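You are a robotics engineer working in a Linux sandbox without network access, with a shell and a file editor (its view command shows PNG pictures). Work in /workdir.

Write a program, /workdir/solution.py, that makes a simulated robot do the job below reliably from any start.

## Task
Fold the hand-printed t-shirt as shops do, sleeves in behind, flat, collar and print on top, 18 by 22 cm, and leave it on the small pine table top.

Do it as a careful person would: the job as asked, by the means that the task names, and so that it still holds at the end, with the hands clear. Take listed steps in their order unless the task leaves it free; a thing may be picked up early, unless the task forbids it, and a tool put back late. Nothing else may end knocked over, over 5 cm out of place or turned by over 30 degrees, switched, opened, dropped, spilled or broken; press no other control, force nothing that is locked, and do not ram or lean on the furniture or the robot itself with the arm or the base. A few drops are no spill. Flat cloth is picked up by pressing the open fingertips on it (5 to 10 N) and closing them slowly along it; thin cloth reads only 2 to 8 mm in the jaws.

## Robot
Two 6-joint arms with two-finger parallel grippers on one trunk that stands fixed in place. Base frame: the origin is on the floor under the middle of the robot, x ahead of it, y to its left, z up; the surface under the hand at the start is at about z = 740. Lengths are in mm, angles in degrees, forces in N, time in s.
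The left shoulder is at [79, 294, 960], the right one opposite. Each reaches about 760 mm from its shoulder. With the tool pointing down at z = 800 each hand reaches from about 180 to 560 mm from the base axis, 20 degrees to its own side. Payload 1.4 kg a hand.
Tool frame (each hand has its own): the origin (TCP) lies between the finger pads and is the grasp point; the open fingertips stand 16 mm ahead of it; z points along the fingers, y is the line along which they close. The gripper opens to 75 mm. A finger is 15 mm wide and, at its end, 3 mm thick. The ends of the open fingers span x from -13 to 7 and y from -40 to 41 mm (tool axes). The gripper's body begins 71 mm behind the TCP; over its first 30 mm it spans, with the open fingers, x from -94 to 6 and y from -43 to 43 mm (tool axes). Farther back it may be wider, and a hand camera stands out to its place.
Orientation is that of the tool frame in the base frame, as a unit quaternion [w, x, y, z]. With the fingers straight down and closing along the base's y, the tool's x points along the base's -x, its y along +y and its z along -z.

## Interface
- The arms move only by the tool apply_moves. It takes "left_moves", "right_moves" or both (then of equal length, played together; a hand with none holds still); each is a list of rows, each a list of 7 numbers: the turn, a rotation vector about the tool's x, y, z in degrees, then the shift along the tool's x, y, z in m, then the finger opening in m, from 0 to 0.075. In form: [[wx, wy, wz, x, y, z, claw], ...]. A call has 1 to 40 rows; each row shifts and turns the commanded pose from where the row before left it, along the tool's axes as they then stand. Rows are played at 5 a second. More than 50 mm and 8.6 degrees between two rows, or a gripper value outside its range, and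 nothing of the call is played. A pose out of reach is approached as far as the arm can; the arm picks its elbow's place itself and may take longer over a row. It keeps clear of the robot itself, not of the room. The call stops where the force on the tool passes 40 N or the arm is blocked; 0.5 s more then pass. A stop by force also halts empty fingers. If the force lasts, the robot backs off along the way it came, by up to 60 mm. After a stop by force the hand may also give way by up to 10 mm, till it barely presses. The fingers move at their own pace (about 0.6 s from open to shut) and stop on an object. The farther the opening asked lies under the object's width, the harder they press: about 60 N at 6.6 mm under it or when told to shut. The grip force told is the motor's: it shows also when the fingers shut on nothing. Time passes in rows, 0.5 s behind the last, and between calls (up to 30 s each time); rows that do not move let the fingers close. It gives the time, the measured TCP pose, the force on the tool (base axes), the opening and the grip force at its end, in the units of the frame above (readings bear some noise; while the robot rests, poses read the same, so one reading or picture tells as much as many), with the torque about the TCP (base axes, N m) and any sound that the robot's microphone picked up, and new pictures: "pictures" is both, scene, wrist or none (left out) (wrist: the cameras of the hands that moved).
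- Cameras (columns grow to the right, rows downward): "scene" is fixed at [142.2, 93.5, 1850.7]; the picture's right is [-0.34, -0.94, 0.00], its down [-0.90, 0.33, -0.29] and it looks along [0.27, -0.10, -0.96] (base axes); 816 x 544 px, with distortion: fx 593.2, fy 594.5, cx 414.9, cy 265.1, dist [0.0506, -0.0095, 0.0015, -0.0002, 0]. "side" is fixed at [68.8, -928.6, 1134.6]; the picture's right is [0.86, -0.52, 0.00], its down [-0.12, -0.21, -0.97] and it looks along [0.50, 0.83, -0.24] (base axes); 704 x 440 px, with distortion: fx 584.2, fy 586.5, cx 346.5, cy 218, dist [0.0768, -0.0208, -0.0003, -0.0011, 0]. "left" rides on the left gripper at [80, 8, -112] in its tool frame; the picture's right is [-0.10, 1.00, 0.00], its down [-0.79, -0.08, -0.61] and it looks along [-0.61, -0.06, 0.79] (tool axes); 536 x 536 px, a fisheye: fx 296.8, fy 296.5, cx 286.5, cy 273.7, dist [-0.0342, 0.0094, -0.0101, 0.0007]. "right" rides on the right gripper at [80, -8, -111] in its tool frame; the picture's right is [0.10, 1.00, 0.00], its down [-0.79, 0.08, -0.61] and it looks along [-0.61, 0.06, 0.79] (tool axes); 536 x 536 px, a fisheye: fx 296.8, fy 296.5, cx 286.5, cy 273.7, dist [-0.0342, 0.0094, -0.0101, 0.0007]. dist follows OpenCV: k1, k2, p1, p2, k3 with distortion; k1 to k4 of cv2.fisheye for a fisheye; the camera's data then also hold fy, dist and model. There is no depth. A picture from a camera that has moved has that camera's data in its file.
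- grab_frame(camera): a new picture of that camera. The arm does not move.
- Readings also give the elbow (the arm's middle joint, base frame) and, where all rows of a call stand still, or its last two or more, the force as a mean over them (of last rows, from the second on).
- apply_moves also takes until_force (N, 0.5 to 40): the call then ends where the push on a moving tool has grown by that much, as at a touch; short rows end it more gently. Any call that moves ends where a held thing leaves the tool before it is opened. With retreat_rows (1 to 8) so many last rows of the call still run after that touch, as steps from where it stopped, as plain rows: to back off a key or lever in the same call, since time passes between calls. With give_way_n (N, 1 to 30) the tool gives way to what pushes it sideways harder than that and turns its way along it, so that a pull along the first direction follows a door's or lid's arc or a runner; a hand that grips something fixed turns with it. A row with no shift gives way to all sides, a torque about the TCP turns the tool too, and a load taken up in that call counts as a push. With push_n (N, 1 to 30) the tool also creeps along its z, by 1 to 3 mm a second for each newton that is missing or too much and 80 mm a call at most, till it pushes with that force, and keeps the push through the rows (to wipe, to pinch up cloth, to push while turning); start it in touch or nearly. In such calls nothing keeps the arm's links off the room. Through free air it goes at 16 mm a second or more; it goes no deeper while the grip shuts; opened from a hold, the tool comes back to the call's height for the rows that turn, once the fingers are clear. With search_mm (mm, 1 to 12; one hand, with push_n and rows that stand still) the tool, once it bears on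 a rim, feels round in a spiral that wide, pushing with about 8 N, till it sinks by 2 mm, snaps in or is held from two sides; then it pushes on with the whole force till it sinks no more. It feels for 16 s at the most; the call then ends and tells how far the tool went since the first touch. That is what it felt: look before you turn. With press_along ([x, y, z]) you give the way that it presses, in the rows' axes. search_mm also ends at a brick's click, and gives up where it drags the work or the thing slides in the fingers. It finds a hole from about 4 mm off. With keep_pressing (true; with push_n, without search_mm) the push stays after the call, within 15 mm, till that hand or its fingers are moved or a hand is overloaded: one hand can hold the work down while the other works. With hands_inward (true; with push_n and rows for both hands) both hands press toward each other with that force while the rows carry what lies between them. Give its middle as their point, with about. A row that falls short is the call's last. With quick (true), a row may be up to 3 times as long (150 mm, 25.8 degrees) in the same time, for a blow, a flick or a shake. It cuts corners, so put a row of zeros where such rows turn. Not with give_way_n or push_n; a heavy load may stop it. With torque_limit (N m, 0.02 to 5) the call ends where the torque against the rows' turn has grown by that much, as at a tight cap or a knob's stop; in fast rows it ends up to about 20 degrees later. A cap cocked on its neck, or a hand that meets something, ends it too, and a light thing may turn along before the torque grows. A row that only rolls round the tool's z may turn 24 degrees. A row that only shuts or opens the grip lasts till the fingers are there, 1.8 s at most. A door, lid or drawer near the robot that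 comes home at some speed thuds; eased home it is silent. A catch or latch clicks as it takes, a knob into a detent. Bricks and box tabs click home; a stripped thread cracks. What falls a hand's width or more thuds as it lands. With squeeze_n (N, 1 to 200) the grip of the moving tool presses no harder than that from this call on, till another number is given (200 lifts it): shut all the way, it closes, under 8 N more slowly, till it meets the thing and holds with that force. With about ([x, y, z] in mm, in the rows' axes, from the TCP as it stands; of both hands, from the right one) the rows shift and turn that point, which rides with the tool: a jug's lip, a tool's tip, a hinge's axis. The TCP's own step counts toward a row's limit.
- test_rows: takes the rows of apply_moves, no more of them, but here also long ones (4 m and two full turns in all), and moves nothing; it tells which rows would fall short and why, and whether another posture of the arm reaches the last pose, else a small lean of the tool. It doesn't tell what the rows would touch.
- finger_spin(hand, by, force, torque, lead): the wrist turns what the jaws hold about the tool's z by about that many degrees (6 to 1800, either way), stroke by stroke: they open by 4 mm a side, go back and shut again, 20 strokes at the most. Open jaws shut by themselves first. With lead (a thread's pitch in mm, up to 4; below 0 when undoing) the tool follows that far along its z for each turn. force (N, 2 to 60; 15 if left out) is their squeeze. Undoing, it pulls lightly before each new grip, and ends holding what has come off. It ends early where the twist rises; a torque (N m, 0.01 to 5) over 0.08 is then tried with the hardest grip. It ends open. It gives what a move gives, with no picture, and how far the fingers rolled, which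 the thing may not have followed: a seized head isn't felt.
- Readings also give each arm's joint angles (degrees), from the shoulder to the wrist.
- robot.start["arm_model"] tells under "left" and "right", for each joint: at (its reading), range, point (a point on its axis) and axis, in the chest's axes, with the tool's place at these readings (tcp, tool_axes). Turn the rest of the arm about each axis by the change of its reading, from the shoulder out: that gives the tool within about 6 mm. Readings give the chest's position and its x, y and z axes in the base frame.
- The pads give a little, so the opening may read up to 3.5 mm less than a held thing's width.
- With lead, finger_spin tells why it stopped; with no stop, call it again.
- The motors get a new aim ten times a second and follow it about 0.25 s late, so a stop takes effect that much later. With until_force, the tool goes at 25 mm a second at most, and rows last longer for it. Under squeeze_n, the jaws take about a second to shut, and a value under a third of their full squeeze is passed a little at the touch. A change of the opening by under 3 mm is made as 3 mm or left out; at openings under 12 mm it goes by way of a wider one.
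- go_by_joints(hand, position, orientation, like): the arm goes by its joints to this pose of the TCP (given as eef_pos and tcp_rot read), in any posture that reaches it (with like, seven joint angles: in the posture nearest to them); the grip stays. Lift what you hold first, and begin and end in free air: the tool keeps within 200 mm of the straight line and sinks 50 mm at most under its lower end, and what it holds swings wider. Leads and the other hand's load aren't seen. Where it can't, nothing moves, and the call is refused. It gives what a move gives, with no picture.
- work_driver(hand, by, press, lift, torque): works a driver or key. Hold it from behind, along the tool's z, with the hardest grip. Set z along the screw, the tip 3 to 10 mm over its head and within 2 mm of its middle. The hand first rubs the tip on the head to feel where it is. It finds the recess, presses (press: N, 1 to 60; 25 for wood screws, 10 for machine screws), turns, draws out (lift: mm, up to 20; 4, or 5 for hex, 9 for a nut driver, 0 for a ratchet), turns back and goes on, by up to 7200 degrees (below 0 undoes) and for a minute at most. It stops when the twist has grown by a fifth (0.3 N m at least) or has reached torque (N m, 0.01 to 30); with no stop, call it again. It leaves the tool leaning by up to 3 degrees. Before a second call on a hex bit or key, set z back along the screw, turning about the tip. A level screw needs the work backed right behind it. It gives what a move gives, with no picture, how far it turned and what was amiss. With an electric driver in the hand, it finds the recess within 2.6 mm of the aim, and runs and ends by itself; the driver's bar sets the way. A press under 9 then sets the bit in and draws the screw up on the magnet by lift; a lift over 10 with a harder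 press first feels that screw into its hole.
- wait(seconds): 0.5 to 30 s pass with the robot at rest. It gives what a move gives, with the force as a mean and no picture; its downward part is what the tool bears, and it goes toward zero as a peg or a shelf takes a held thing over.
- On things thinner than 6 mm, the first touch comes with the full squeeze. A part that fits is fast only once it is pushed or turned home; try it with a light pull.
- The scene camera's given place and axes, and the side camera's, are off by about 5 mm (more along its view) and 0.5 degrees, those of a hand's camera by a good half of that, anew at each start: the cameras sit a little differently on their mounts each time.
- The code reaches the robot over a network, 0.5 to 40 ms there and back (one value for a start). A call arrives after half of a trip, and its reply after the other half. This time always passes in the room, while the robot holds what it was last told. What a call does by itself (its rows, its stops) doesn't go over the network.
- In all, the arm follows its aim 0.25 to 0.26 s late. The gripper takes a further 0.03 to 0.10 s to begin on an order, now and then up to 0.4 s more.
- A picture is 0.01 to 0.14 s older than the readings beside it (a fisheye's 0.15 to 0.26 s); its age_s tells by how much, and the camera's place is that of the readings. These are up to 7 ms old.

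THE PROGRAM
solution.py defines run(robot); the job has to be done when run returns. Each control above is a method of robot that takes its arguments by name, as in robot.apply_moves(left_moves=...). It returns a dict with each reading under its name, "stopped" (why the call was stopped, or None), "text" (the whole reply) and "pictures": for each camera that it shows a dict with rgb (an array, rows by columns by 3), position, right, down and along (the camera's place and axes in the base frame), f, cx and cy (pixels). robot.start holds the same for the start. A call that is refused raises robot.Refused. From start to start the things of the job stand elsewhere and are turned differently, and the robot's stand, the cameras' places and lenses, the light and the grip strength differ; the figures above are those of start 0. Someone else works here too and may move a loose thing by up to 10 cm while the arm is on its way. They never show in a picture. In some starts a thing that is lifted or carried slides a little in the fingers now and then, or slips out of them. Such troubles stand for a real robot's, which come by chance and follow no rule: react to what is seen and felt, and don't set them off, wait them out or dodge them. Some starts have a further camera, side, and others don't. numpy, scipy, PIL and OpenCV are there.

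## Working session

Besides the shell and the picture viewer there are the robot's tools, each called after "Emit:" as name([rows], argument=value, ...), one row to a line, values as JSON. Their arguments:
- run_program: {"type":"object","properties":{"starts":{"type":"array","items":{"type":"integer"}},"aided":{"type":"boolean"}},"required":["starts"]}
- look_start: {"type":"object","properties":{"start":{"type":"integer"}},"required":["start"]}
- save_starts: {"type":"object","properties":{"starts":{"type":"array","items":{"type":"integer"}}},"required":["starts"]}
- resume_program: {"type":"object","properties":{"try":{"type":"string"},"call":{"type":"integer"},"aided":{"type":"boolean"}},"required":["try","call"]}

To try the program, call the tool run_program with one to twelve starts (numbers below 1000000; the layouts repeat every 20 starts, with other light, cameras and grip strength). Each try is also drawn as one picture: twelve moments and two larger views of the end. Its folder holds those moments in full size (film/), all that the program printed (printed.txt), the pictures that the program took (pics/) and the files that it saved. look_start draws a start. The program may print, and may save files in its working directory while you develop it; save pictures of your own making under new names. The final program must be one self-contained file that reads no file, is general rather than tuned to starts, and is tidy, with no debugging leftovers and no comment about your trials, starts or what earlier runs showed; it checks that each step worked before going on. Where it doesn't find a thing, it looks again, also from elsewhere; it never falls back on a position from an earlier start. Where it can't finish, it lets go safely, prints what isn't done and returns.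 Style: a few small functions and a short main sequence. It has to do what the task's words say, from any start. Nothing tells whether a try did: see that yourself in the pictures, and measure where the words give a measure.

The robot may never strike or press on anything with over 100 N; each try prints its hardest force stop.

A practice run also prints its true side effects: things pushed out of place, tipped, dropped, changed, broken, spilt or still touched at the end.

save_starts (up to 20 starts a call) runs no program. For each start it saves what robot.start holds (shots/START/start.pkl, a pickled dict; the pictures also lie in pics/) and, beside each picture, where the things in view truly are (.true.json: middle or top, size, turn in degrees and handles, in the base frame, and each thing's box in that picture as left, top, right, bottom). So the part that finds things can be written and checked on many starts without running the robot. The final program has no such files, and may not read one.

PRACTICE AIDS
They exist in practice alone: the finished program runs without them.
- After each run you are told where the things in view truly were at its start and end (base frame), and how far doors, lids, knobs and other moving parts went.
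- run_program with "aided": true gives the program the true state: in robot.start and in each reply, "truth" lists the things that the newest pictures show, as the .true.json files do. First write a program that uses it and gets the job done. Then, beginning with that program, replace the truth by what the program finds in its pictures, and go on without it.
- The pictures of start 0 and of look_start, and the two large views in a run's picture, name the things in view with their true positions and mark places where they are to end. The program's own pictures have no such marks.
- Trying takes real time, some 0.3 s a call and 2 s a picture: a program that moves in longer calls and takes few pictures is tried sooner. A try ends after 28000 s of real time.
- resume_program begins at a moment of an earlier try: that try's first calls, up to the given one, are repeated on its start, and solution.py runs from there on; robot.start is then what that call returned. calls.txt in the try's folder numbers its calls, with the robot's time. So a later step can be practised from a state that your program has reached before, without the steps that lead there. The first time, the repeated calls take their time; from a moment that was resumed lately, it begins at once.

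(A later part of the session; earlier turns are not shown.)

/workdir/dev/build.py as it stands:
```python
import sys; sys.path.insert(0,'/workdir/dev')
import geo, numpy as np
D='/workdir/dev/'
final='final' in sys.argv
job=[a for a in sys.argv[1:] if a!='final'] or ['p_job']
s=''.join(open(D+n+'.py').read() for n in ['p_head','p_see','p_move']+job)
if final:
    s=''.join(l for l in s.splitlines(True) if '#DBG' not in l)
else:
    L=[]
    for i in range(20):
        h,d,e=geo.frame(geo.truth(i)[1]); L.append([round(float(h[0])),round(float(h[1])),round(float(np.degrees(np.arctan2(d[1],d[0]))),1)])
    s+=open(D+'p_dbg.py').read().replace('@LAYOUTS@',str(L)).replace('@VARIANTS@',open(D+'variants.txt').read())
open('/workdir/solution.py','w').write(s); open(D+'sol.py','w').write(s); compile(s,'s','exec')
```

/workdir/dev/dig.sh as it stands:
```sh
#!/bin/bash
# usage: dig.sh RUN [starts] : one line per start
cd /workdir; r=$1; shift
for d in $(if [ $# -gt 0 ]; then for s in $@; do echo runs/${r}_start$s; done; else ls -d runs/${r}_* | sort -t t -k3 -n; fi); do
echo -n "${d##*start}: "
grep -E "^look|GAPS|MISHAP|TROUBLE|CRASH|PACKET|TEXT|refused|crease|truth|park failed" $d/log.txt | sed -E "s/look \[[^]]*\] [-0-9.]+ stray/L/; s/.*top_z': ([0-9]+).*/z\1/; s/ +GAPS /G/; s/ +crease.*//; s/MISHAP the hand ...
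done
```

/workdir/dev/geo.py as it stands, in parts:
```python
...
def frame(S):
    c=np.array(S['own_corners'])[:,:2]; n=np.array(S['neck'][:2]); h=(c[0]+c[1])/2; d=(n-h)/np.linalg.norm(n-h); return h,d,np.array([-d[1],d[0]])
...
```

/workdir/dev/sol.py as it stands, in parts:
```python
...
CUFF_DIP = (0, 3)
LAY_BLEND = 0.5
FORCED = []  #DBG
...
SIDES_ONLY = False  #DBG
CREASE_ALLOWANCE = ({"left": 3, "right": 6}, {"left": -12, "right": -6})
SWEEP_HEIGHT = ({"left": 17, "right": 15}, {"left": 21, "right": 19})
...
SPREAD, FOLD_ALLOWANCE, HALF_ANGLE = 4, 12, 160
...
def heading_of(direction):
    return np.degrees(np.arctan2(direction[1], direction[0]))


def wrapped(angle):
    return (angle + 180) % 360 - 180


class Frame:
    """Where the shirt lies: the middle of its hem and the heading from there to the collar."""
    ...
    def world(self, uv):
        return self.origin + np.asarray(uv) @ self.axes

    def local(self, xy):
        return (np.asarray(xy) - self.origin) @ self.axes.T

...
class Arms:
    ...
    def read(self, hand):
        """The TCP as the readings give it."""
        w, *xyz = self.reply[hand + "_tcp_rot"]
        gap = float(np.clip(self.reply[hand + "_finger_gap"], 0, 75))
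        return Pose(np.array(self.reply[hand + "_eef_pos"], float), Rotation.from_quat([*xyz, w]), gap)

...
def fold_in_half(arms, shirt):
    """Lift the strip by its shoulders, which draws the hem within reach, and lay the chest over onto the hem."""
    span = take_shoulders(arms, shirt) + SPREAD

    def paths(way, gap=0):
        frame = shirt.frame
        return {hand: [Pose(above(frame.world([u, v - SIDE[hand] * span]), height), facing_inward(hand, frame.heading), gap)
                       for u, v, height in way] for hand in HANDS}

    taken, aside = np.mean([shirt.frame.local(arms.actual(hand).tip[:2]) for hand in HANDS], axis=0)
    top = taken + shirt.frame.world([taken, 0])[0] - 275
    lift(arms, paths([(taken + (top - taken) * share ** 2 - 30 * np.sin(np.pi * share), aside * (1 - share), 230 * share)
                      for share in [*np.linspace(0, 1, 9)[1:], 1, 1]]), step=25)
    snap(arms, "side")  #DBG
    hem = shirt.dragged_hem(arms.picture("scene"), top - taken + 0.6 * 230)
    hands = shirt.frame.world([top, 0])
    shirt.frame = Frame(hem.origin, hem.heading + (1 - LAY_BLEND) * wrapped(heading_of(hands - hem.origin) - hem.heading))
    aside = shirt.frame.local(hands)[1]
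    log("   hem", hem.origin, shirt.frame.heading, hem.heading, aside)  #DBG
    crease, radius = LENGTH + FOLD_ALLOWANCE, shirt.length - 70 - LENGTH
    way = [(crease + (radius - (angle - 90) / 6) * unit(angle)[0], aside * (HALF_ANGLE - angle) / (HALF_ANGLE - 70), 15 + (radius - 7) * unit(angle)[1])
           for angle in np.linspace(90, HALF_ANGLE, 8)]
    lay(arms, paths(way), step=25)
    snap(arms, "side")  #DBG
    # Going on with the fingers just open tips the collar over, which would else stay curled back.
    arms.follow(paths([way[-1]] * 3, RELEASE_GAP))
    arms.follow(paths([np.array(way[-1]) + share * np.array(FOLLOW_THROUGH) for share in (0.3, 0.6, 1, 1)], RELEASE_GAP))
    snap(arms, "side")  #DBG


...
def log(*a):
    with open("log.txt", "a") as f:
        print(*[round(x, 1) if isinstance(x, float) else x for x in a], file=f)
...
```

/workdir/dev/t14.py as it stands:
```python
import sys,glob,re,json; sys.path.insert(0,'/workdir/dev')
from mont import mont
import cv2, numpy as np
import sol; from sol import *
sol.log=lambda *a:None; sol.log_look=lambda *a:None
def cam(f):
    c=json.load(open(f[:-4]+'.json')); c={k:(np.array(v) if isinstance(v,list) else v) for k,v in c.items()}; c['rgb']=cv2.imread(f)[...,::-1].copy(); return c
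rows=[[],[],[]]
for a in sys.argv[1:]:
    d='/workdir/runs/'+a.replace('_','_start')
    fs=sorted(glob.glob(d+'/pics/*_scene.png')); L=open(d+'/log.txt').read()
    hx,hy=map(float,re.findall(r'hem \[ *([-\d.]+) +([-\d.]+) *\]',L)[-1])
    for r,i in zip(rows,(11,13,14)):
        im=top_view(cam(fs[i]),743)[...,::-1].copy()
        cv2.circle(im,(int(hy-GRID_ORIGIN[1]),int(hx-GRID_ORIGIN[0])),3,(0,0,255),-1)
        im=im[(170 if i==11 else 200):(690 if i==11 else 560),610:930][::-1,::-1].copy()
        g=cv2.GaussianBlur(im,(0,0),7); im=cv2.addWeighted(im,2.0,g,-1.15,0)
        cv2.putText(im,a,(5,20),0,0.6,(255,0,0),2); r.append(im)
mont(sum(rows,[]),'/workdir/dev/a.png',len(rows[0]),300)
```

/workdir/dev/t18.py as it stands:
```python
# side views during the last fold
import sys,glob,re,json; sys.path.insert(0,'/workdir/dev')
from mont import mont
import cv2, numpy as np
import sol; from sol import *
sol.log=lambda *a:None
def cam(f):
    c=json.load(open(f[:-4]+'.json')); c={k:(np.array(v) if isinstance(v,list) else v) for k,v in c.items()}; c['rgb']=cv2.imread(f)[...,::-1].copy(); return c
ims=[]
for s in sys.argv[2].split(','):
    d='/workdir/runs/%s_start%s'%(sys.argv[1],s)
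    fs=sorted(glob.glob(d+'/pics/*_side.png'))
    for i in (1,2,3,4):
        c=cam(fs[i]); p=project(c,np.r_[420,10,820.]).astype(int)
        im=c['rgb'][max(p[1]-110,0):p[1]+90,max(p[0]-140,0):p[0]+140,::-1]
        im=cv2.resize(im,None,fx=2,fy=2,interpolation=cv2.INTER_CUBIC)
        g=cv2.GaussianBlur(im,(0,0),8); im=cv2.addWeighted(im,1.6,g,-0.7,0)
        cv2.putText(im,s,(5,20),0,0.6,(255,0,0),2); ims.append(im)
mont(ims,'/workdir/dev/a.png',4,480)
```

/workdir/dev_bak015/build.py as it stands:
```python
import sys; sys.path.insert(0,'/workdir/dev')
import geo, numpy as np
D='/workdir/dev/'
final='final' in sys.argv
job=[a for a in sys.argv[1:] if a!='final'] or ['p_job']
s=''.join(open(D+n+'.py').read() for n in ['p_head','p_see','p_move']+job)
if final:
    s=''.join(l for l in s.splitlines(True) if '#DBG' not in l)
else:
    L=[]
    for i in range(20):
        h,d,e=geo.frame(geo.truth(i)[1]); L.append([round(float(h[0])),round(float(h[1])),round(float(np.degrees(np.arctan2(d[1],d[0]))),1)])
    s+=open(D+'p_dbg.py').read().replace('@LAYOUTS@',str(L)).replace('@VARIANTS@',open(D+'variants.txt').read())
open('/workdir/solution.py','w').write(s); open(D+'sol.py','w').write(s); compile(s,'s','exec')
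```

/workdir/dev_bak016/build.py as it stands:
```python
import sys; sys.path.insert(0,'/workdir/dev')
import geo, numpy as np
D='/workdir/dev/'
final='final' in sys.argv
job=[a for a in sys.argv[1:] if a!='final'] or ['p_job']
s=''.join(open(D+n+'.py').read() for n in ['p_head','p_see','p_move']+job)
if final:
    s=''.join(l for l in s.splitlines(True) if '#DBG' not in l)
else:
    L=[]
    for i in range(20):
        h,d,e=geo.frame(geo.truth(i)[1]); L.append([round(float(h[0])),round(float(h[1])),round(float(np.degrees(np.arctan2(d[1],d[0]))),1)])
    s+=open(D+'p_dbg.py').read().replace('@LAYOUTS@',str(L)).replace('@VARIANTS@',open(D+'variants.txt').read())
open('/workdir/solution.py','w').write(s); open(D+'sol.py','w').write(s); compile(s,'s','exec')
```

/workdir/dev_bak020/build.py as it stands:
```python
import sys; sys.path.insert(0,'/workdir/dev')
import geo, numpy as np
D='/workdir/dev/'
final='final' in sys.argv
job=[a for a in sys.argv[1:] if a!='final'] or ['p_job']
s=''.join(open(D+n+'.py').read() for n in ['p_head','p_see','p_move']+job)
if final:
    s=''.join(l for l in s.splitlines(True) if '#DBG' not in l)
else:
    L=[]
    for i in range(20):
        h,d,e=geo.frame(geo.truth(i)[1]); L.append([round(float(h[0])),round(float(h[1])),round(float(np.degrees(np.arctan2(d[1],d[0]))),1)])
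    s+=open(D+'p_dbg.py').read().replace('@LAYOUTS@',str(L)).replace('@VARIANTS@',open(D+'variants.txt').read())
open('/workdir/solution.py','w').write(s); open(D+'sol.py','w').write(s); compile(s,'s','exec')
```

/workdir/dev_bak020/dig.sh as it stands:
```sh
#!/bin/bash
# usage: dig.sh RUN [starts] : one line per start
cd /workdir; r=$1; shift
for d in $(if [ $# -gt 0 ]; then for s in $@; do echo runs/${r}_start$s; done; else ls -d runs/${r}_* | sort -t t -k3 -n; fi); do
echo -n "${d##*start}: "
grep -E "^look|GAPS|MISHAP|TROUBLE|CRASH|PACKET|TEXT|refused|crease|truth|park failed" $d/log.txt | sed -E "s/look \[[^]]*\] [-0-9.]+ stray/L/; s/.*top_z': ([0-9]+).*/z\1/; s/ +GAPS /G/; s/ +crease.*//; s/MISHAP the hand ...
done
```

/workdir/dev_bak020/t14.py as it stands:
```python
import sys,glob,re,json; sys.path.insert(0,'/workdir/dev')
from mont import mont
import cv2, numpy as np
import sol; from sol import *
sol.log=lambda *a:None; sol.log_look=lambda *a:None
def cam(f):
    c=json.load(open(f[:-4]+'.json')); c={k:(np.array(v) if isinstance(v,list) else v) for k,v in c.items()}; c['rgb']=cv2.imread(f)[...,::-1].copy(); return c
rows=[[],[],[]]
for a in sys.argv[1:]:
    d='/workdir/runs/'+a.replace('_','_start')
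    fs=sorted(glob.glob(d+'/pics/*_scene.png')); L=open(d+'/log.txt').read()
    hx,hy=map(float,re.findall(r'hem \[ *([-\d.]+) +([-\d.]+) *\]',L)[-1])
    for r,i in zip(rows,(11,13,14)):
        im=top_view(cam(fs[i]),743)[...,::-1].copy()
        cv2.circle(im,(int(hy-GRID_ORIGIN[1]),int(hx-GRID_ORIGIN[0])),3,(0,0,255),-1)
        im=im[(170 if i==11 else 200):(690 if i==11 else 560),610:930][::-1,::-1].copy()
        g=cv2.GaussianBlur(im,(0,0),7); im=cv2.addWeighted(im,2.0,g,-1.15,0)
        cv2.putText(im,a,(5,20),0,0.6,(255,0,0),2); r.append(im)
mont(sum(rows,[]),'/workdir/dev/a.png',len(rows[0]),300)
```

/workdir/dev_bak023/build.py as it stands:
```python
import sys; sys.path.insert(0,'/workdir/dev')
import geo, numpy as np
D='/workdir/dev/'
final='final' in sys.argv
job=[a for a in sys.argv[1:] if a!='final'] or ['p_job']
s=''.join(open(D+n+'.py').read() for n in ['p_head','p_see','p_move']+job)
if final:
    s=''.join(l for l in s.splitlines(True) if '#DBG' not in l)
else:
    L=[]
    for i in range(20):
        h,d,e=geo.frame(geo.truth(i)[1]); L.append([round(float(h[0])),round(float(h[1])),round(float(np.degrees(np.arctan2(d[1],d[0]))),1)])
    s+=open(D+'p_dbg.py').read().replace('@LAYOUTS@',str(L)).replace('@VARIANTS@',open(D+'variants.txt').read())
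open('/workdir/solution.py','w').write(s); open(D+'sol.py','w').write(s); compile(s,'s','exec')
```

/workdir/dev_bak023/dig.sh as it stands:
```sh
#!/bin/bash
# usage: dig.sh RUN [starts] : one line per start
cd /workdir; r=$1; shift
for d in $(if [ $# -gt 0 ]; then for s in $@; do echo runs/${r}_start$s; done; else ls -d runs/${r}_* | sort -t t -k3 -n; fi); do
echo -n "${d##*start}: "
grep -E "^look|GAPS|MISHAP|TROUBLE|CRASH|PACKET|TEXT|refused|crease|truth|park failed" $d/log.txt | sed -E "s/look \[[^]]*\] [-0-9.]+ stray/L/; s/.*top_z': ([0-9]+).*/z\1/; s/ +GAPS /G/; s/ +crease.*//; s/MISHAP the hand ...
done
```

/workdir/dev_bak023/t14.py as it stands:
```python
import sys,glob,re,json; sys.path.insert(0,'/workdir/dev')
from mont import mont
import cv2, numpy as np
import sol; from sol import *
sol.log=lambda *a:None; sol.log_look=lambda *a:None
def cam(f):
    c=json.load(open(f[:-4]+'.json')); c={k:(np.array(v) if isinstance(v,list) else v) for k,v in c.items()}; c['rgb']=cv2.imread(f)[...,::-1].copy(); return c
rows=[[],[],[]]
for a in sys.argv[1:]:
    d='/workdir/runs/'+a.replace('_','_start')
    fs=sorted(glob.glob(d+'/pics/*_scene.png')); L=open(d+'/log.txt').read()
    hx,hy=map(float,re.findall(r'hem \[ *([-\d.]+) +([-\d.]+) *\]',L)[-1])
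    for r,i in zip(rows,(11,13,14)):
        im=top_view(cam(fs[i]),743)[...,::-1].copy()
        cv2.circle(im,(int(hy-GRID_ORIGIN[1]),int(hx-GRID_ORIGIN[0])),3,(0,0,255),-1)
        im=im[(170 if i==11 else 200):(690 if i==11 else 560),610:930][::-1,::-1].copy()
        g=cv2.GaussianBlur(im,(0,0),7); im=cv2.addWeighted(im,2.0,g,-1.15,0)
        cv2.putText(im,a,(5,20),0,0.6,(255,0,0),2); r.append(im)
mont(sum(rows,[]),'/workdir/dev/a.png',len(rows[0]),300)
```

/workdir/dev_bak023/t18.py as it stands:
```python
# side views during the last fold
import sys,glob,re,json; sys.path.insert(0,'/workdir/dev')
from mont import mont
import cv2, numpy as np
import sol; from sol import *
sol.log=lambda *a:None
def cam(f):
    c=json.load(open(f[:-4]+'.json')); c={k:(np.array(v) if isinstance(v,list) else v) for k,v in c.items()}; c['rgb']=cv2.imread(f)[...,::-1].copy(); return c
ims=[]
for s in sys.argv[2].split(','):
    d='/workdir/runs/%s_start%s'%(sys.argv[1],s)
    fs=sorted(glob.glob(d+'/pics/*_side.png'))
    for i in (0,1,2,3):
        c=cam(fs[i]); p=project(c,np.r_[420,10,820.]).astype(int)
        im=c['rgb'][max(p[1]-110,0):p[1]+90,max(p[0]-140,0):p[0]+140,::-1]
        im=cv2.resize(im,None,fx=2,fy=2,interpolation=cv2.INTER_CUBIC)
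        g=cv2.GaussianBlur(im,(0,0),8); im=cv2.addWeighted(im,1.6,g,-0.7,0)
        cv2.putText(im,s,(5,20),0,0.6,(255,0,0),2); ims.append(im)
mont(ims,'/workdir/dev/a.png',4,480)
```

```bash
cd /workdir && bash dev/dig.sh 025 | grep . && python3 dev/t8.py 025; echo; python3 dev/t24.py 025 | cut -c1-200; for s in 20 21 22 28 29 30 33 34 35 37 38 39; do echo -n "$s "; grep -E "^layout|  hem " runs/025_start$s/log.txt | tr -s ' ' | tr '\n' ' '; echo; done
```

```text
20: L 3.9  G[4 3.1]  L 4 [95 96 95 94 92] L 3 [95 94 93 93 93] G[2 2.4] MISHAP forced L 4 [94 96 95 94 92] G[3 2.4]  L 7 [176 178 178 172 167] L 14 [179 179 177 173 161] G[3 3.8] PACKET 184 217 68.2 z807 PACKET 187 218 136.5 z778 PACKET 182 217 135.9 z781 
21: L 7.8  G[4 2.5]  L 6 [89 89 83 79 79] L 6 [91 88 82 79 77] G[2 2.2]  L 8 [188 184 175 169 164] L 9 [183 181 175 169 160] G[2 4.0] PACKET 187 221 126.5 z800 PACKET 188 221 128.6 z783 PACKET 189 219 130.7 z777 
22: L 3.7  G[2 1.9]  L 3 [92 93 93 93 93] L 2 [94 93 93 93 96] G[2 2.2]  L 4 [174 180 179 176 173] short L 15 [176 180 179 176 167] G[4 3.8] PACKET 183 218 129.1 z782 PACKET 185 218 130.6 z778 PACKET 188 218 130.2 z780 
28: L 6.8  G[3 2.1]  L 5 [81 79 76 75 79] L 2 [82 80 79 76 78] G[3 2.1]  L 5 [180 183 183 177 173] short L 18 [187 185 181 176 165] G[3 3.6] PACKET 194 210 91.7 z810 PACKET 190 225 136.9 z781 PACKET 189 222 136.6 z780 
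29: L 5.4  G[4 2.1]  L 4 [81 83 81 80 79] L 3 [83 81 80 79 79] G[3 1.8]  L 5 [171 180 181 181 177] L 14 [185 189 184 180 172] G[4 3.5] PACKET 187 225 135.7 z789 PACKET 187 225 136.0 z784 PACKET 187 224 136.8 z779 
30: L 5.6  G[4 2.3] MISHAP forced L 5.0  G[4 3.7]  L 6 [90 91 85 85 83] L 4 [90 88 85 84 83] G[4 1.9]  L 5 [182 184 182 179 173] short L 11 [182 177 182 178 169] G[3 3.6] PACKET 187 219 110.2 z813 PACKET 186 220 137.0 z776 PACKET 183 222 137.6 z776 
33: L 5.3  G[3 1.9]  L 4 [90 89 85 83 84] L 3 [91 87 84 84 83] G[2 3.5]  L 4 [192 188 186 183 178] L 6 [192 188 185 181 175] G[2 4.1] MISHAP forced L 7 [192 189 186 182 172] G[3 5.0] PACKET 196 225 137.0 z786 PACKET 195 224 137.1 z785 PACKET 196 224 137.8 z774 
34: L 4.3  G[4 2.0] MISHAP forced L 5.4  G[3 2.7]  L 5 [82 80 76 75 75] L 4 [83 79 75 76 76] G[2 3.5] MISHAP forced L 7 [78 78 77 76 74] G[4 4.3]  L 5 [169 174 174 173 171] short L 13 [173 175 175 172 165] G[3 3.9] PACKET 185 221 132.5 z794 PACKET 186 220 133.3 z784 PACKET 183 220 136.5 z783 
35: L 5.1  G[4 2.0]  L 5 [90 86 83 82 81] L 4 [89 86 82 81 82] G[1 3.3]  L 4 [190 186 183 179 175] L 11 [191 184 181 178 171] G[3 3.6] PACKET 195 222 87.8 z807 PACKET 195 221 133.1 z778 PACKET 196 219 134.8 z777 
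37: L 12.6  G[4 1.9]  L 4 [82 90 89 85 83] L 3 [83 88 87 85 84] G[4 2.3] MISHAP forced L 5 [83 89 88 85 83] G[4 2.8]  L 4 [160 177 181 176 171] park failed right None time: 179.0 L 7 [163 177 181 176 168] G[2 4.5] PACKET 187 213 110.3 z816 PACKET 186 223 132.8 z781 PACKET 181 219 135.6 z778 
38: L 5.2  G[4 2.0]  L 5 [95 92 89 87 87] L 5 [97 89 87 86 87] G[2 2.7]  L 5 [172 176 181 180 176] short L 13 [176 174 181 180 172] G[3 3.8] PACKET 182 223 120.7 z792 PACKET 183 221 123.2 z791 PACKET 189 216 123.9 z789 
39: L 5.5  G[3 2.0]  L 5 [92 95 93 89 88] L 4 [97 92 90 89 88] G[2 2.0]  L 3 [178 179 178 174 169] L 10 [178 174 177 173 166] G[4 4.5] PACKET 180 219 133.2 z785 PACKET 181 220 134.0 z784 PACKET 184 217 135.3 z781 
025_start20 183 x 217 p136; 025_start21 189 x 219 p131; 025_start22 188 x 218 p130; 025_start28 189 x 223 p137; 025_start29 187 x 225 p137; 025_start30 184 x 222 p138; 025_start33 196 x 224 p138; 025_start34 183 x 220 p136; 025_start35 197 x 219 p135; 025_start37 181 x 219 p136; 025_start38 190 x 217 p124; 025_start39 184 x 218 p135; 
025_start20 gap 3.1 roll   1.0   0.1 (dcal  0.4) in  -0.1 moved 10.1 Fz  8.5  9.6 | gap 2.4 roll  -1.0  -2.3 (dcal -0.0) in  -0.2 moved  8.4 Fz  7.4  8.9
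025_start21 gap 2.5 roll   0.8  -0.4 (dcal  0.1) in  -0.0 moved 11.5 Fz  8.3  8.2 | gap 2.2 roll  -1.2  -2.5 (dcal -0.2) in  -0.6 moved  8.0 Fz  7.3  8.3
025_start22 gap 1.9 roll   0.7   0.0 (dcal  0.4) in   1.3 moved  9.3 Fz  8.9  8.6 | gap 2.2 roll  -1.0  -2.2 (dcal -0.1) in  -2.0 moved  7.8 Fz  6.7  8.8
025_start28 gap 2.1 roll   0.9  -0.1 (dcal  0.2) in   0.2 moved 11.3 Fz  9.9  8.5 | gap 2.1 roll  -0.4  -1.5 (dcal  0.1) in   1.3 moved  7.3 Fz  7.0  9.6
025_start29 gap 2.1 roll   0.3   0.0 (dcal -0.1) in  -0.7 moved 12.6 Fz  9.6  8.3 | gap 1.8 roll  -0.1  -2.5 (dcal  0.1) in  -2.1 moved  3.9 Fz  7.9  9.7
025_start30 gap 2.3 roll   0.8   0.4 (dcal  0.4) in  -2.4 moved 12.8 Fz  9.3  7.4 | gap 3.7 roll  -0.2   1.5 (dcal  0.1) in   1.0 moved -3.7 Fz  8.3  7.4
025_start33 gap 1.9 roll  -0.3  -0.5 (dcal -0.2) in  -0.8 moved 12.5 Fz  9.0  8.5 | gap 3.5 roll  -1.1  -2.7 (dcal  0.1) in  -5.7 moved  9.2 Fz  6.1  8.3
025_start34 gap 2.0 roll   1.4   0.2 (dcal  0.3) in   4.9 moved  8.2 Fz  9.6  9.3 | gap 2.7 roll  -0.1   0.5 (dcal  0.1) in   0.4 moved -6.7 Fz  8.7 10.1
025_start35 gap 2.0 roll   0.3   0.3 (dcal  0.1) in  -1.5 moved 13.7 Fz  8.2  9.6 | gap 3.3 roll  -1.0  -2.4 (dcal -0.2) in  -1.7 moved  9.4 Fz  6.2  8.0
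025_start37 gap 1.9 roll   1.1   0.5 (dcal  0.3) in   3.3 moved 10.0 Fz  9.1  9.8 | gap 2.3 roll  -0.1  -1.9 (dcal  0.1) in  -1.5 moved  6.1 Fz  6.2  9.0
025_start38 gap 2.0 roll   1.1   0.0 (dcal  0.4) in   0.0 moved 10.4 Fz  9.5  7.8 | gap 2.7 roll  -0.8  -2.7 (dcal  0.0) in  -0.8 moved  8.6 Fz  8.2  8.5
025_start39 gap 2.0 roll  -0.1  -0.1 (dcal  0.3) in  -2.1 moved 15.3 Fz 10.3  8.2 | gap 2.0 roll  -0.9  -2.8 (dcal -0.1) in   0.6 moved  7.0 Fz  7.4  8.7
20 layout 0 {'LAY_BLEND': 1, 'FORCED': [1]}  hem [521. 12.5] -158.8 -158.8 -28.7 
21 layout 1 {'LAY_BLEND': 1}  hem [536.2 10.3] -166.0 -166.0 -19.4 
22 layout 2 {'LAY_BLEND': 0.5}  hem [515.3 15.5] -159.8 -157.5 -10.3 
28 layout 8 {'LAY_BLEND': 1}  hem [527.6 -0.2] -153.9 -153.9 -36.2 
29 layout 9 {'LAY_BLEND': 0.5}  hem [529.5 19.8] -164.3 -161.7 -12.0 
30 layout 10 {'LAY_BLEND': 0.5, 'FORCED': [0]}  hem [535.3 9.3] -167.6 -165.7 -8.7 
33 layout 13 {'LAY_BLEND': 0.5, 'FORCED': [2]}  hem [519.7 -2.5] -172.7 -168.6 -17.5 
34 layout 14 {'LAY_BLEND': 1, 'FORCED': [0, 1]}  hem [533.9 15.9] -163.2 -163.2 -15.4 
35 layout 15 {'LAY_BLEND': 1}  hem [528.6 3.3] -168.0 -168.0 -14.8 
37 layout 17 {'LAY_BLEND': 0.5, 'FORCED': [1]}  hem [534.6 4.3] -171.5 -168.5 -13.5 
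38 layout 7 None  hem [516.3 13.4] -165.2 -164.3 -4.1 
39 layout 19 {'LAY_BLEND': 0.5}  hem [525.6 26.7] -169.3 -169.2 -0.4 
```

View /workdir/dev/a.png

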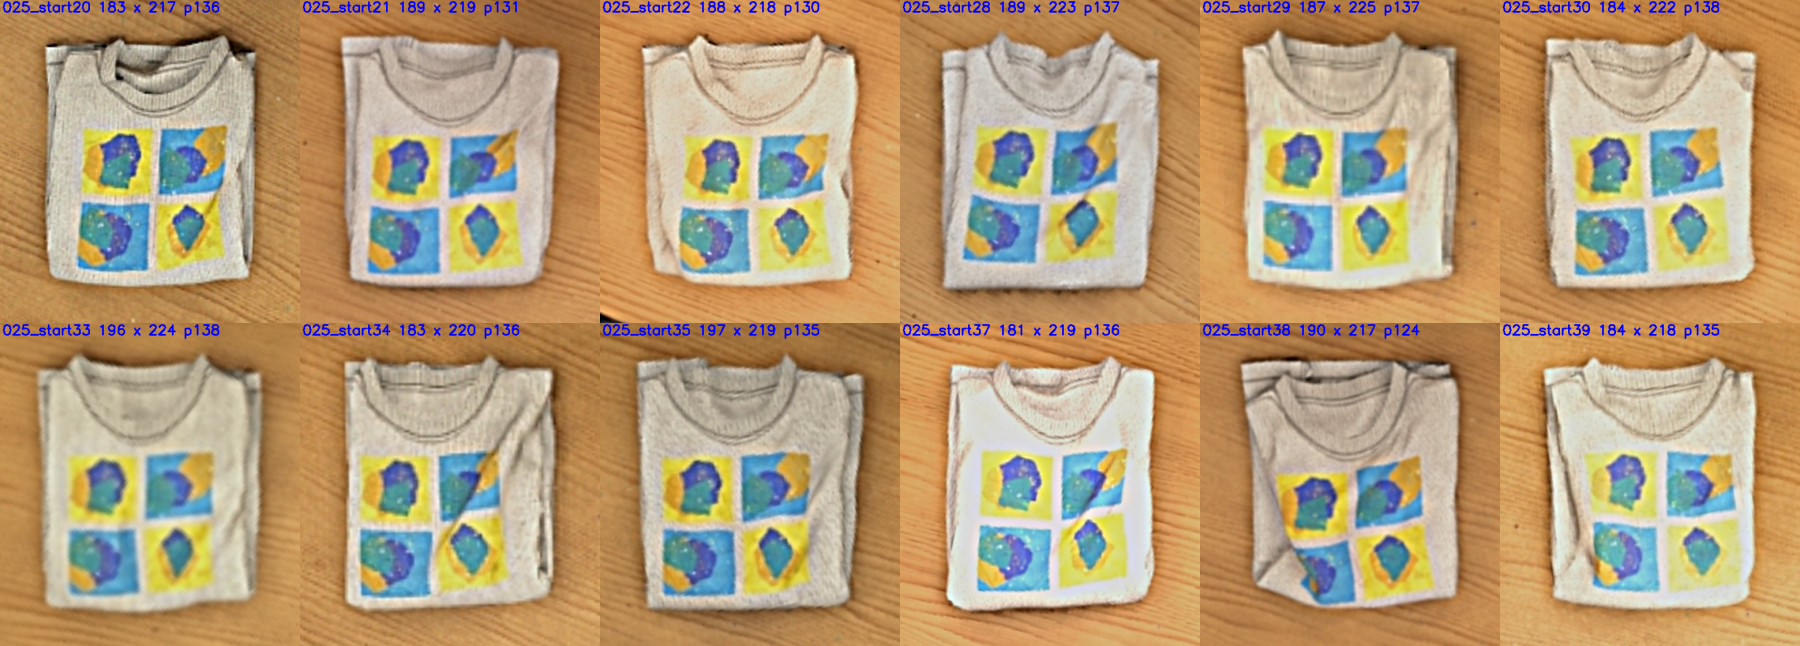

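```bash
cd /workdir && python3 dev/t18.py 025 38,39,22,34 && cp dev/a.png dev/b.png && python3 dev/t14.py 025_38 025_39 025_22 025_21 025_35 025_29; for s in 20 21 22 28 29 30 33 34 35 37 38 39; do echo -n "$s "; grep -E "hemfit|shoulders" runs/025_start$s/log.txt | tail -2 | tr -s ' ' | tr '\n' ' '; echo; done; python3 dev/t26.py 025
```

```text
20  shoulders -167.5 -161.8 153.5  hemfit [177.3 0.3 0. ] [172.5 15.4 3. ] 214 
21  shoulders -165.1 -165.1 148.0  hemfit [158.9 -0.3 0. ] [156.4 23.4 -0.9] 221 
22  shoulders -168.1 -158.6 159.5  hemfit [193.4 0.5 0. ] [193.3 15.6 1.1] 291 
28  shoulders -160.0 -155.9 155.5  hemfit [207.5 -0.3 0. ] [197.5 27.3 2. ] 240 
29  shoulders -162.4 -161.5 163.3  hemfit [164.7 0.5 0. ] [159.9 24.6 -0.1] 225 
30  shoulders -163.2 -163.6 157.8  hemfit [170.2 -1.8 0. ] [161.6 26.9 -2. ] 301 
33  shoulders -162.9 -167.7 161.9  hemfit [155.3 -0.2 0. ] [173.3 38.6 -0.9] 261 
34  shoulders -162.5 -161.7 155.5  hemfit [170.6 0.6 0. ] [164. 22.1 -1.5] 301 
35  shoulders -169.0 -165.5 162.0  hemfit [171.1 0.4 0. ] [171.2 25.7 -2.5] 305 
37  shoulders -167.1 -166.8 156.4  hemfit [165.4 -0.2 0. ] [166.9 34.7 -1.7] 193 
38  shoulders -165.5 -161.8 163.6  hemfit [171. -0.7 0. ] [169.5 19. -2.5] 252 
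39  shoulders -169.1 -167.5 154.6  hemfit [159.3 -0.3 0. ] [163.8 8.5 -1.7] 310 
025_start20 gap 3.1 roll   0.2   1.0 in   0.1 out  -4.3 z  -1.1 Fz  8.2  6.1 | gap 3.8 roll   0.1   0.6 in   5.4 out  -3.1 z   0.1 Fz  8.3  8.3
025_start21 gap 2.8 roll   0.3   0.6 in   1.4 out  -3.9 z  -0.6 Fz  7.6  7.6 | gap 4.0 roll  -0.6  -1.1 in  -1.2 out  -3.9 z   1.4 Fz  9.5 10.7
025_start22 gap 4.3 roll   1.1   1.1 in   3.6 out  -2.0 z   2.1 Fz  8.9  7.5 | gap 3.8 roll   0.6  -0.4 in  -0.1 out  -2.9 z  -5.2 Fz  8.5  7.4
025_start28 gap 3.0 roll   0.2   0.6 in   0.6 out  -1.9 z  -0.5 Fz  7.4  9.4 | gap 3.6 roll  -0.3   0.7 in  -5.8 out  -6.8 z  -2.8 Fz  8.1  8.2
025_start29 gap 4.5 roll   0.0   0.7 in  -2.1 out  -3.4 z  -1.5 Fz  7.8  7.4 | gap 3.5 roll  -0.2  -0.6 in  -1.2 out  -1.8 z   5.8 Fz  8.5  8.9
025_start30 gap 3.3 roll   0.9   1.5 in   1.7 out  -4.3 z   0.5 Fz 10.9  8.2 | gap 3.6 roll  -0.2   0.8 in  -2.2 out  -4.0 z  -4.4 Fz  9.9  9.7
025_start33 gap 2.6 roll  -0.2  -1.2 in  -2.0 out  -2.7 z  -3.2 Fz  9.7  8.9 | gap 4.1 roll   1.2   1.1 in  -0.2 out  -1.8 z   2.6 Fz  8.9  7.7
025_start33 gap 3.1 roll  -0.3  -2.3 in  -2.3 out  -1.2 z  -1.6 Fz  7.8  9.0 | gap 5.0 roll   0.3   0.6 in  -1.0 out   0.9 z   6.5 Fz  9.0  7.6
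025_start34 gap 3.5 roll   0.3   0.5 in   0.9 out  -3.0 z   0.1 Fz  9.2  8.3 | gap 3.9 roll  -0.6  -0.7 in  -1.6 out  -1.0 z   4.8 Fz  7.7  8.7
025_start35 gap 3.3 roll   0.4   0.8 in  -0.7 out  -2.8 z  -1.4 Fz 10.4  9.9 | gap 3.6 roll   0.1   0.7 in   0.8 out   0.3 z   4.4 Fz  8.9  7.9
025_start37 gap 2.4 roll   0.8   1.2 in   1.0 out  -4.3 z  -2.7 Fz  7.7  9.1 | gap 4.5 roll   0.4   0.8 in   0.1 out  -4.8 z   3.8 Fz  7.9  8.0
025_start38 gap 3.9 roll  -0.0   0.3 in   0.1 out  -3.3 z  -4.3 Fz  8.9  9.0 | gap 3.8 roll   0.4   1.2 in   1.6 out  -0.4 z  -3.2 Fz  8.1  8.8
025_start39 gap 4.0 roll   0.6   1.5 in   2.6 out  -1.5 z  -2.4 Fz  8.8  8.3 | gap 4.5 roll   0.2  -0.2 in   0.2 out  -1.2 z   6.8 Fz  9.7  7.6
```

View /workdir/dev/b.png

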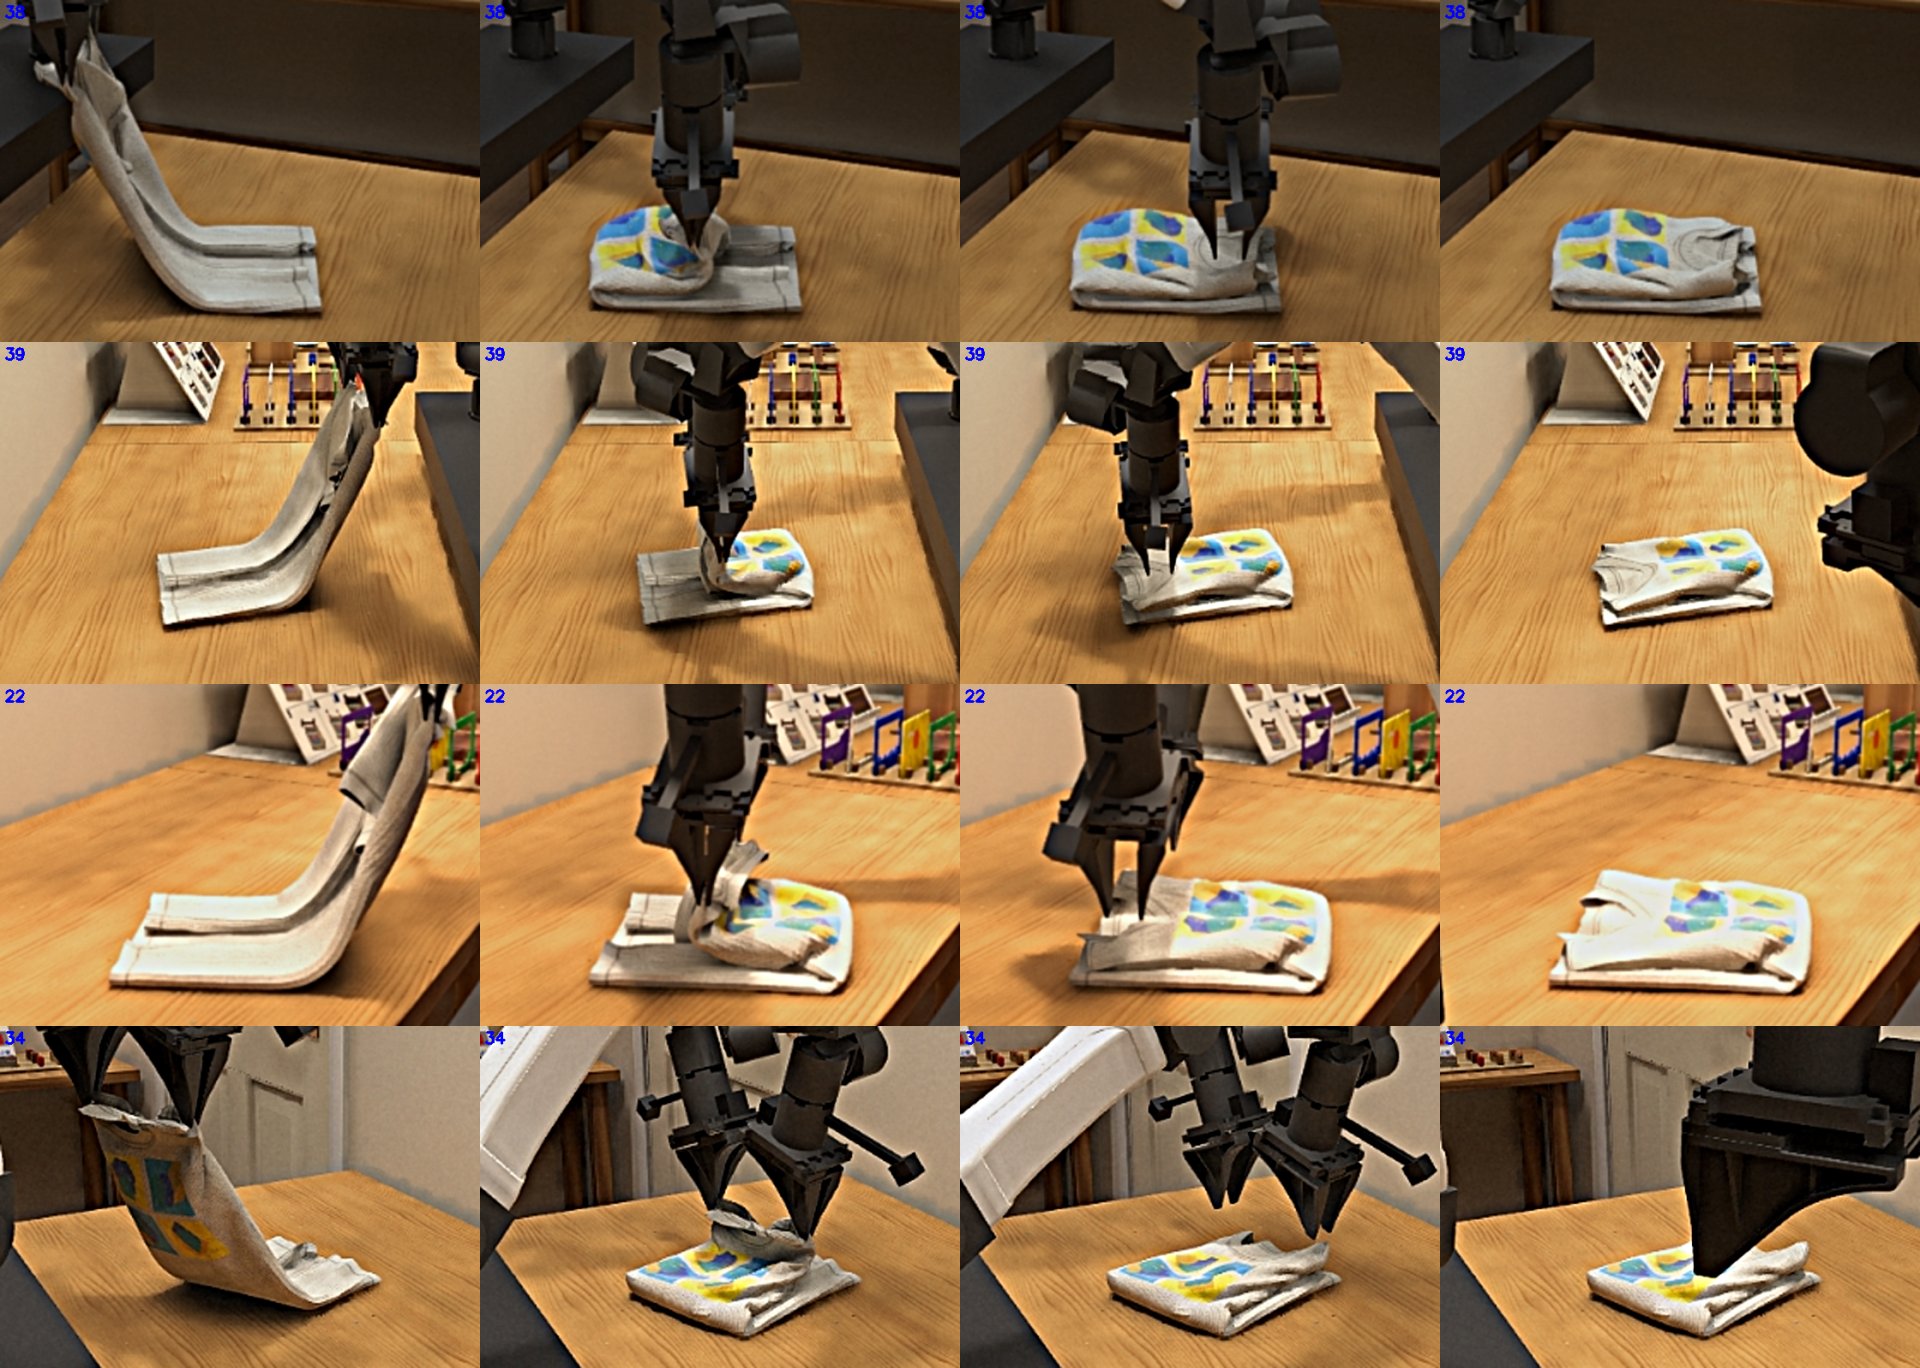

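View /workdir/dev/a.png

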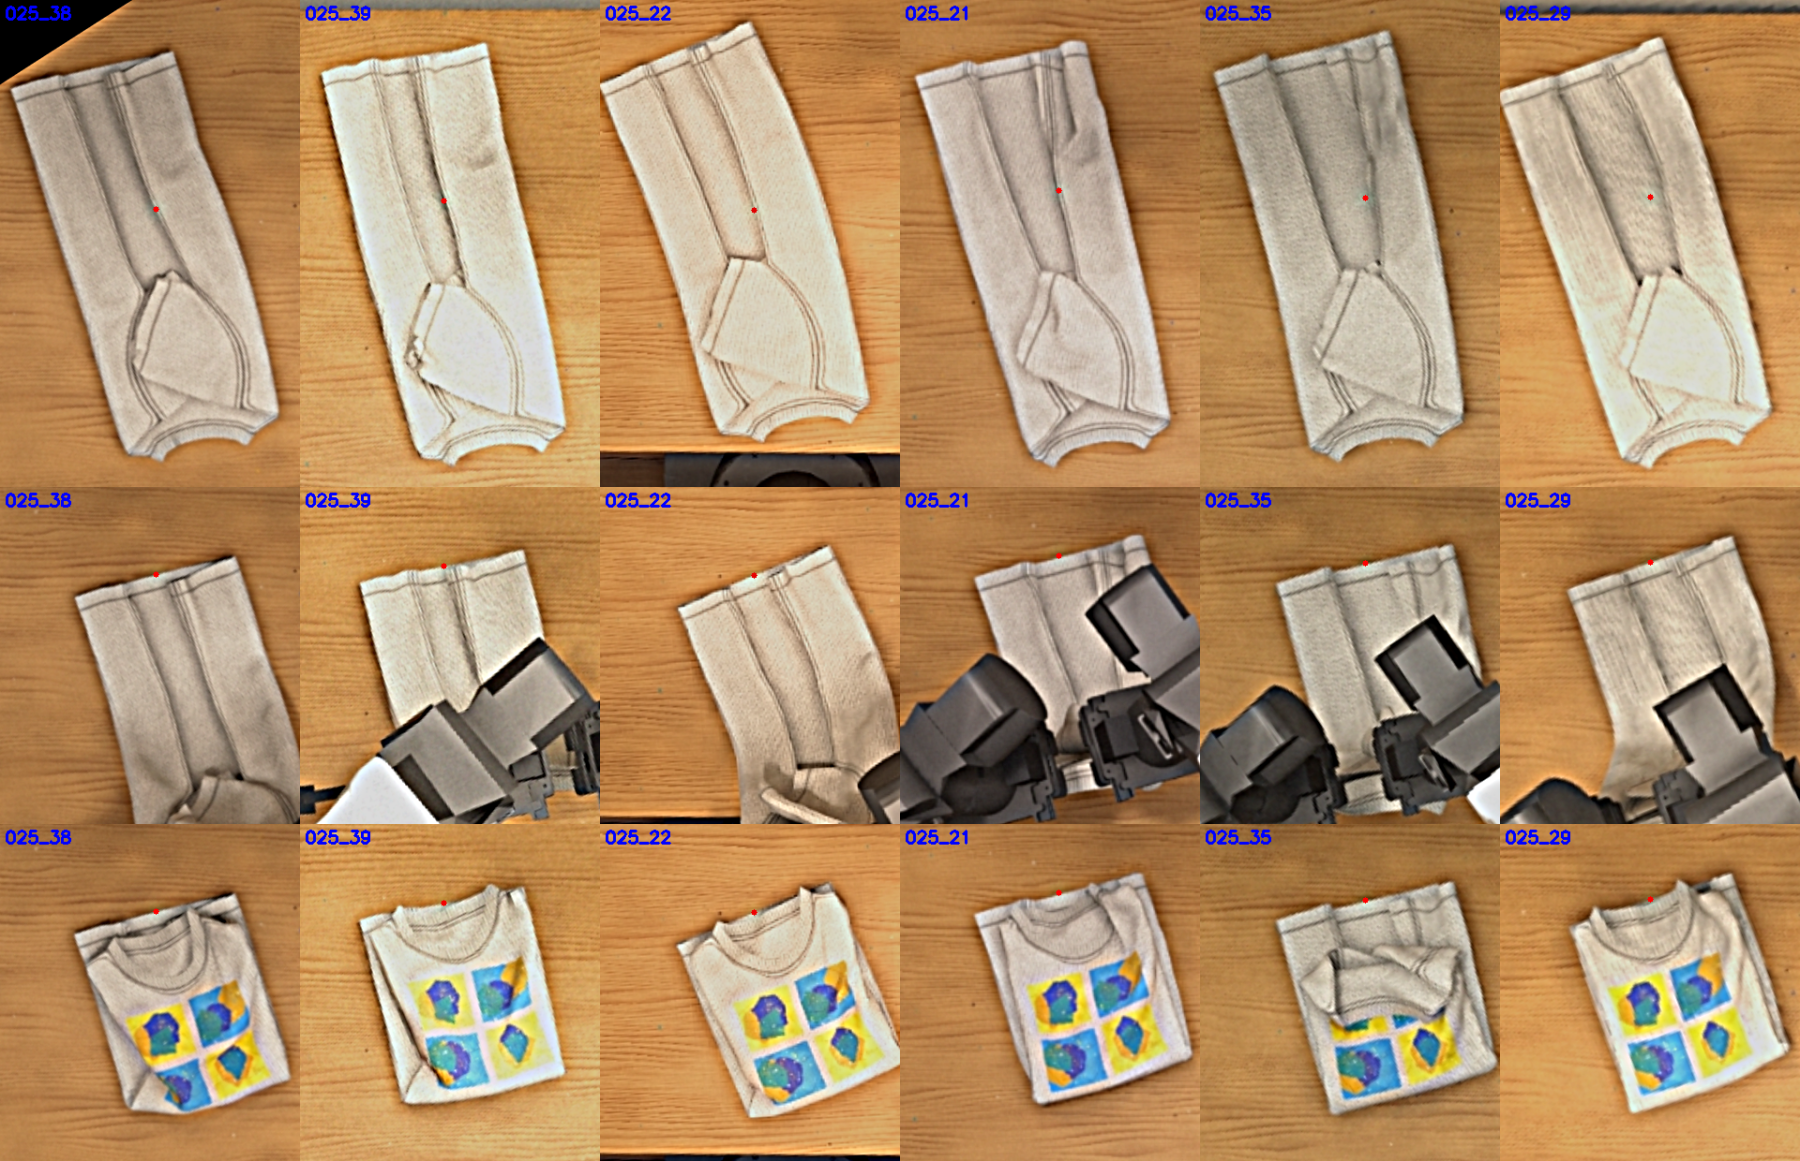

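```bash
cd /workdir && rm -rf dev_bak023 && mkdir -p dev_bak025 && cp dev/p_*.py dev_bak025/ && python3 - <<'E'
def sub(p,a,b):
    s=open(p).read(); assert s.count(a)==1,(p,a,s.count(a)); open(p,'w').write(s.replace(a,b))
H,S,M,J=['dev/p_%s.py'%n for n in ('head','see','move','job')]
sub(H,'LAY_BLEND = 0.5','LAY_ASIDE, LAY_TURN = (-20, -2), 0')
sub(H,'{"left": -12, "right": -6}','{"left": -15, "right": -7}')
sub(J,'''    hands = shirt.frame.world([top, 0])
    shirt.frame = Frame(hem.origin, hem.heading + (1 - LAY_BLEND) * wrapped(heading_of(hands - hem.origin) - hem.heading))
    aside = shirt.frame.local(hands)[1]
    log("   hem", hem.origin, shirt.frame.heading, hem.heading, aside)  #DBG
''','''    log("   hem", hem.origin, hem.heading, hem.local(shirt.frame.world([top, 0]))[1])  #DBG
    shirt.frame = Frame(hem.origin, hem.heading + LAY_TURN)
''')
sub(J,'''aside * (HALF_ANGLE - angle) / (HALF_ANGLE - 70)''','''np.interp(angle, [90, HALF_ANGLE], LAY_ASIDE)''')
A={'LAY_ASIDE':(-18,-3)};B={'LAY_ASIDE':(-28,-3)}
V={k:(A if k%2 else B) for k in range(20)}
open('dev/variants.txt','w').write(str(V))
E
python3 dev/build.py
```

```text
(no output)
```

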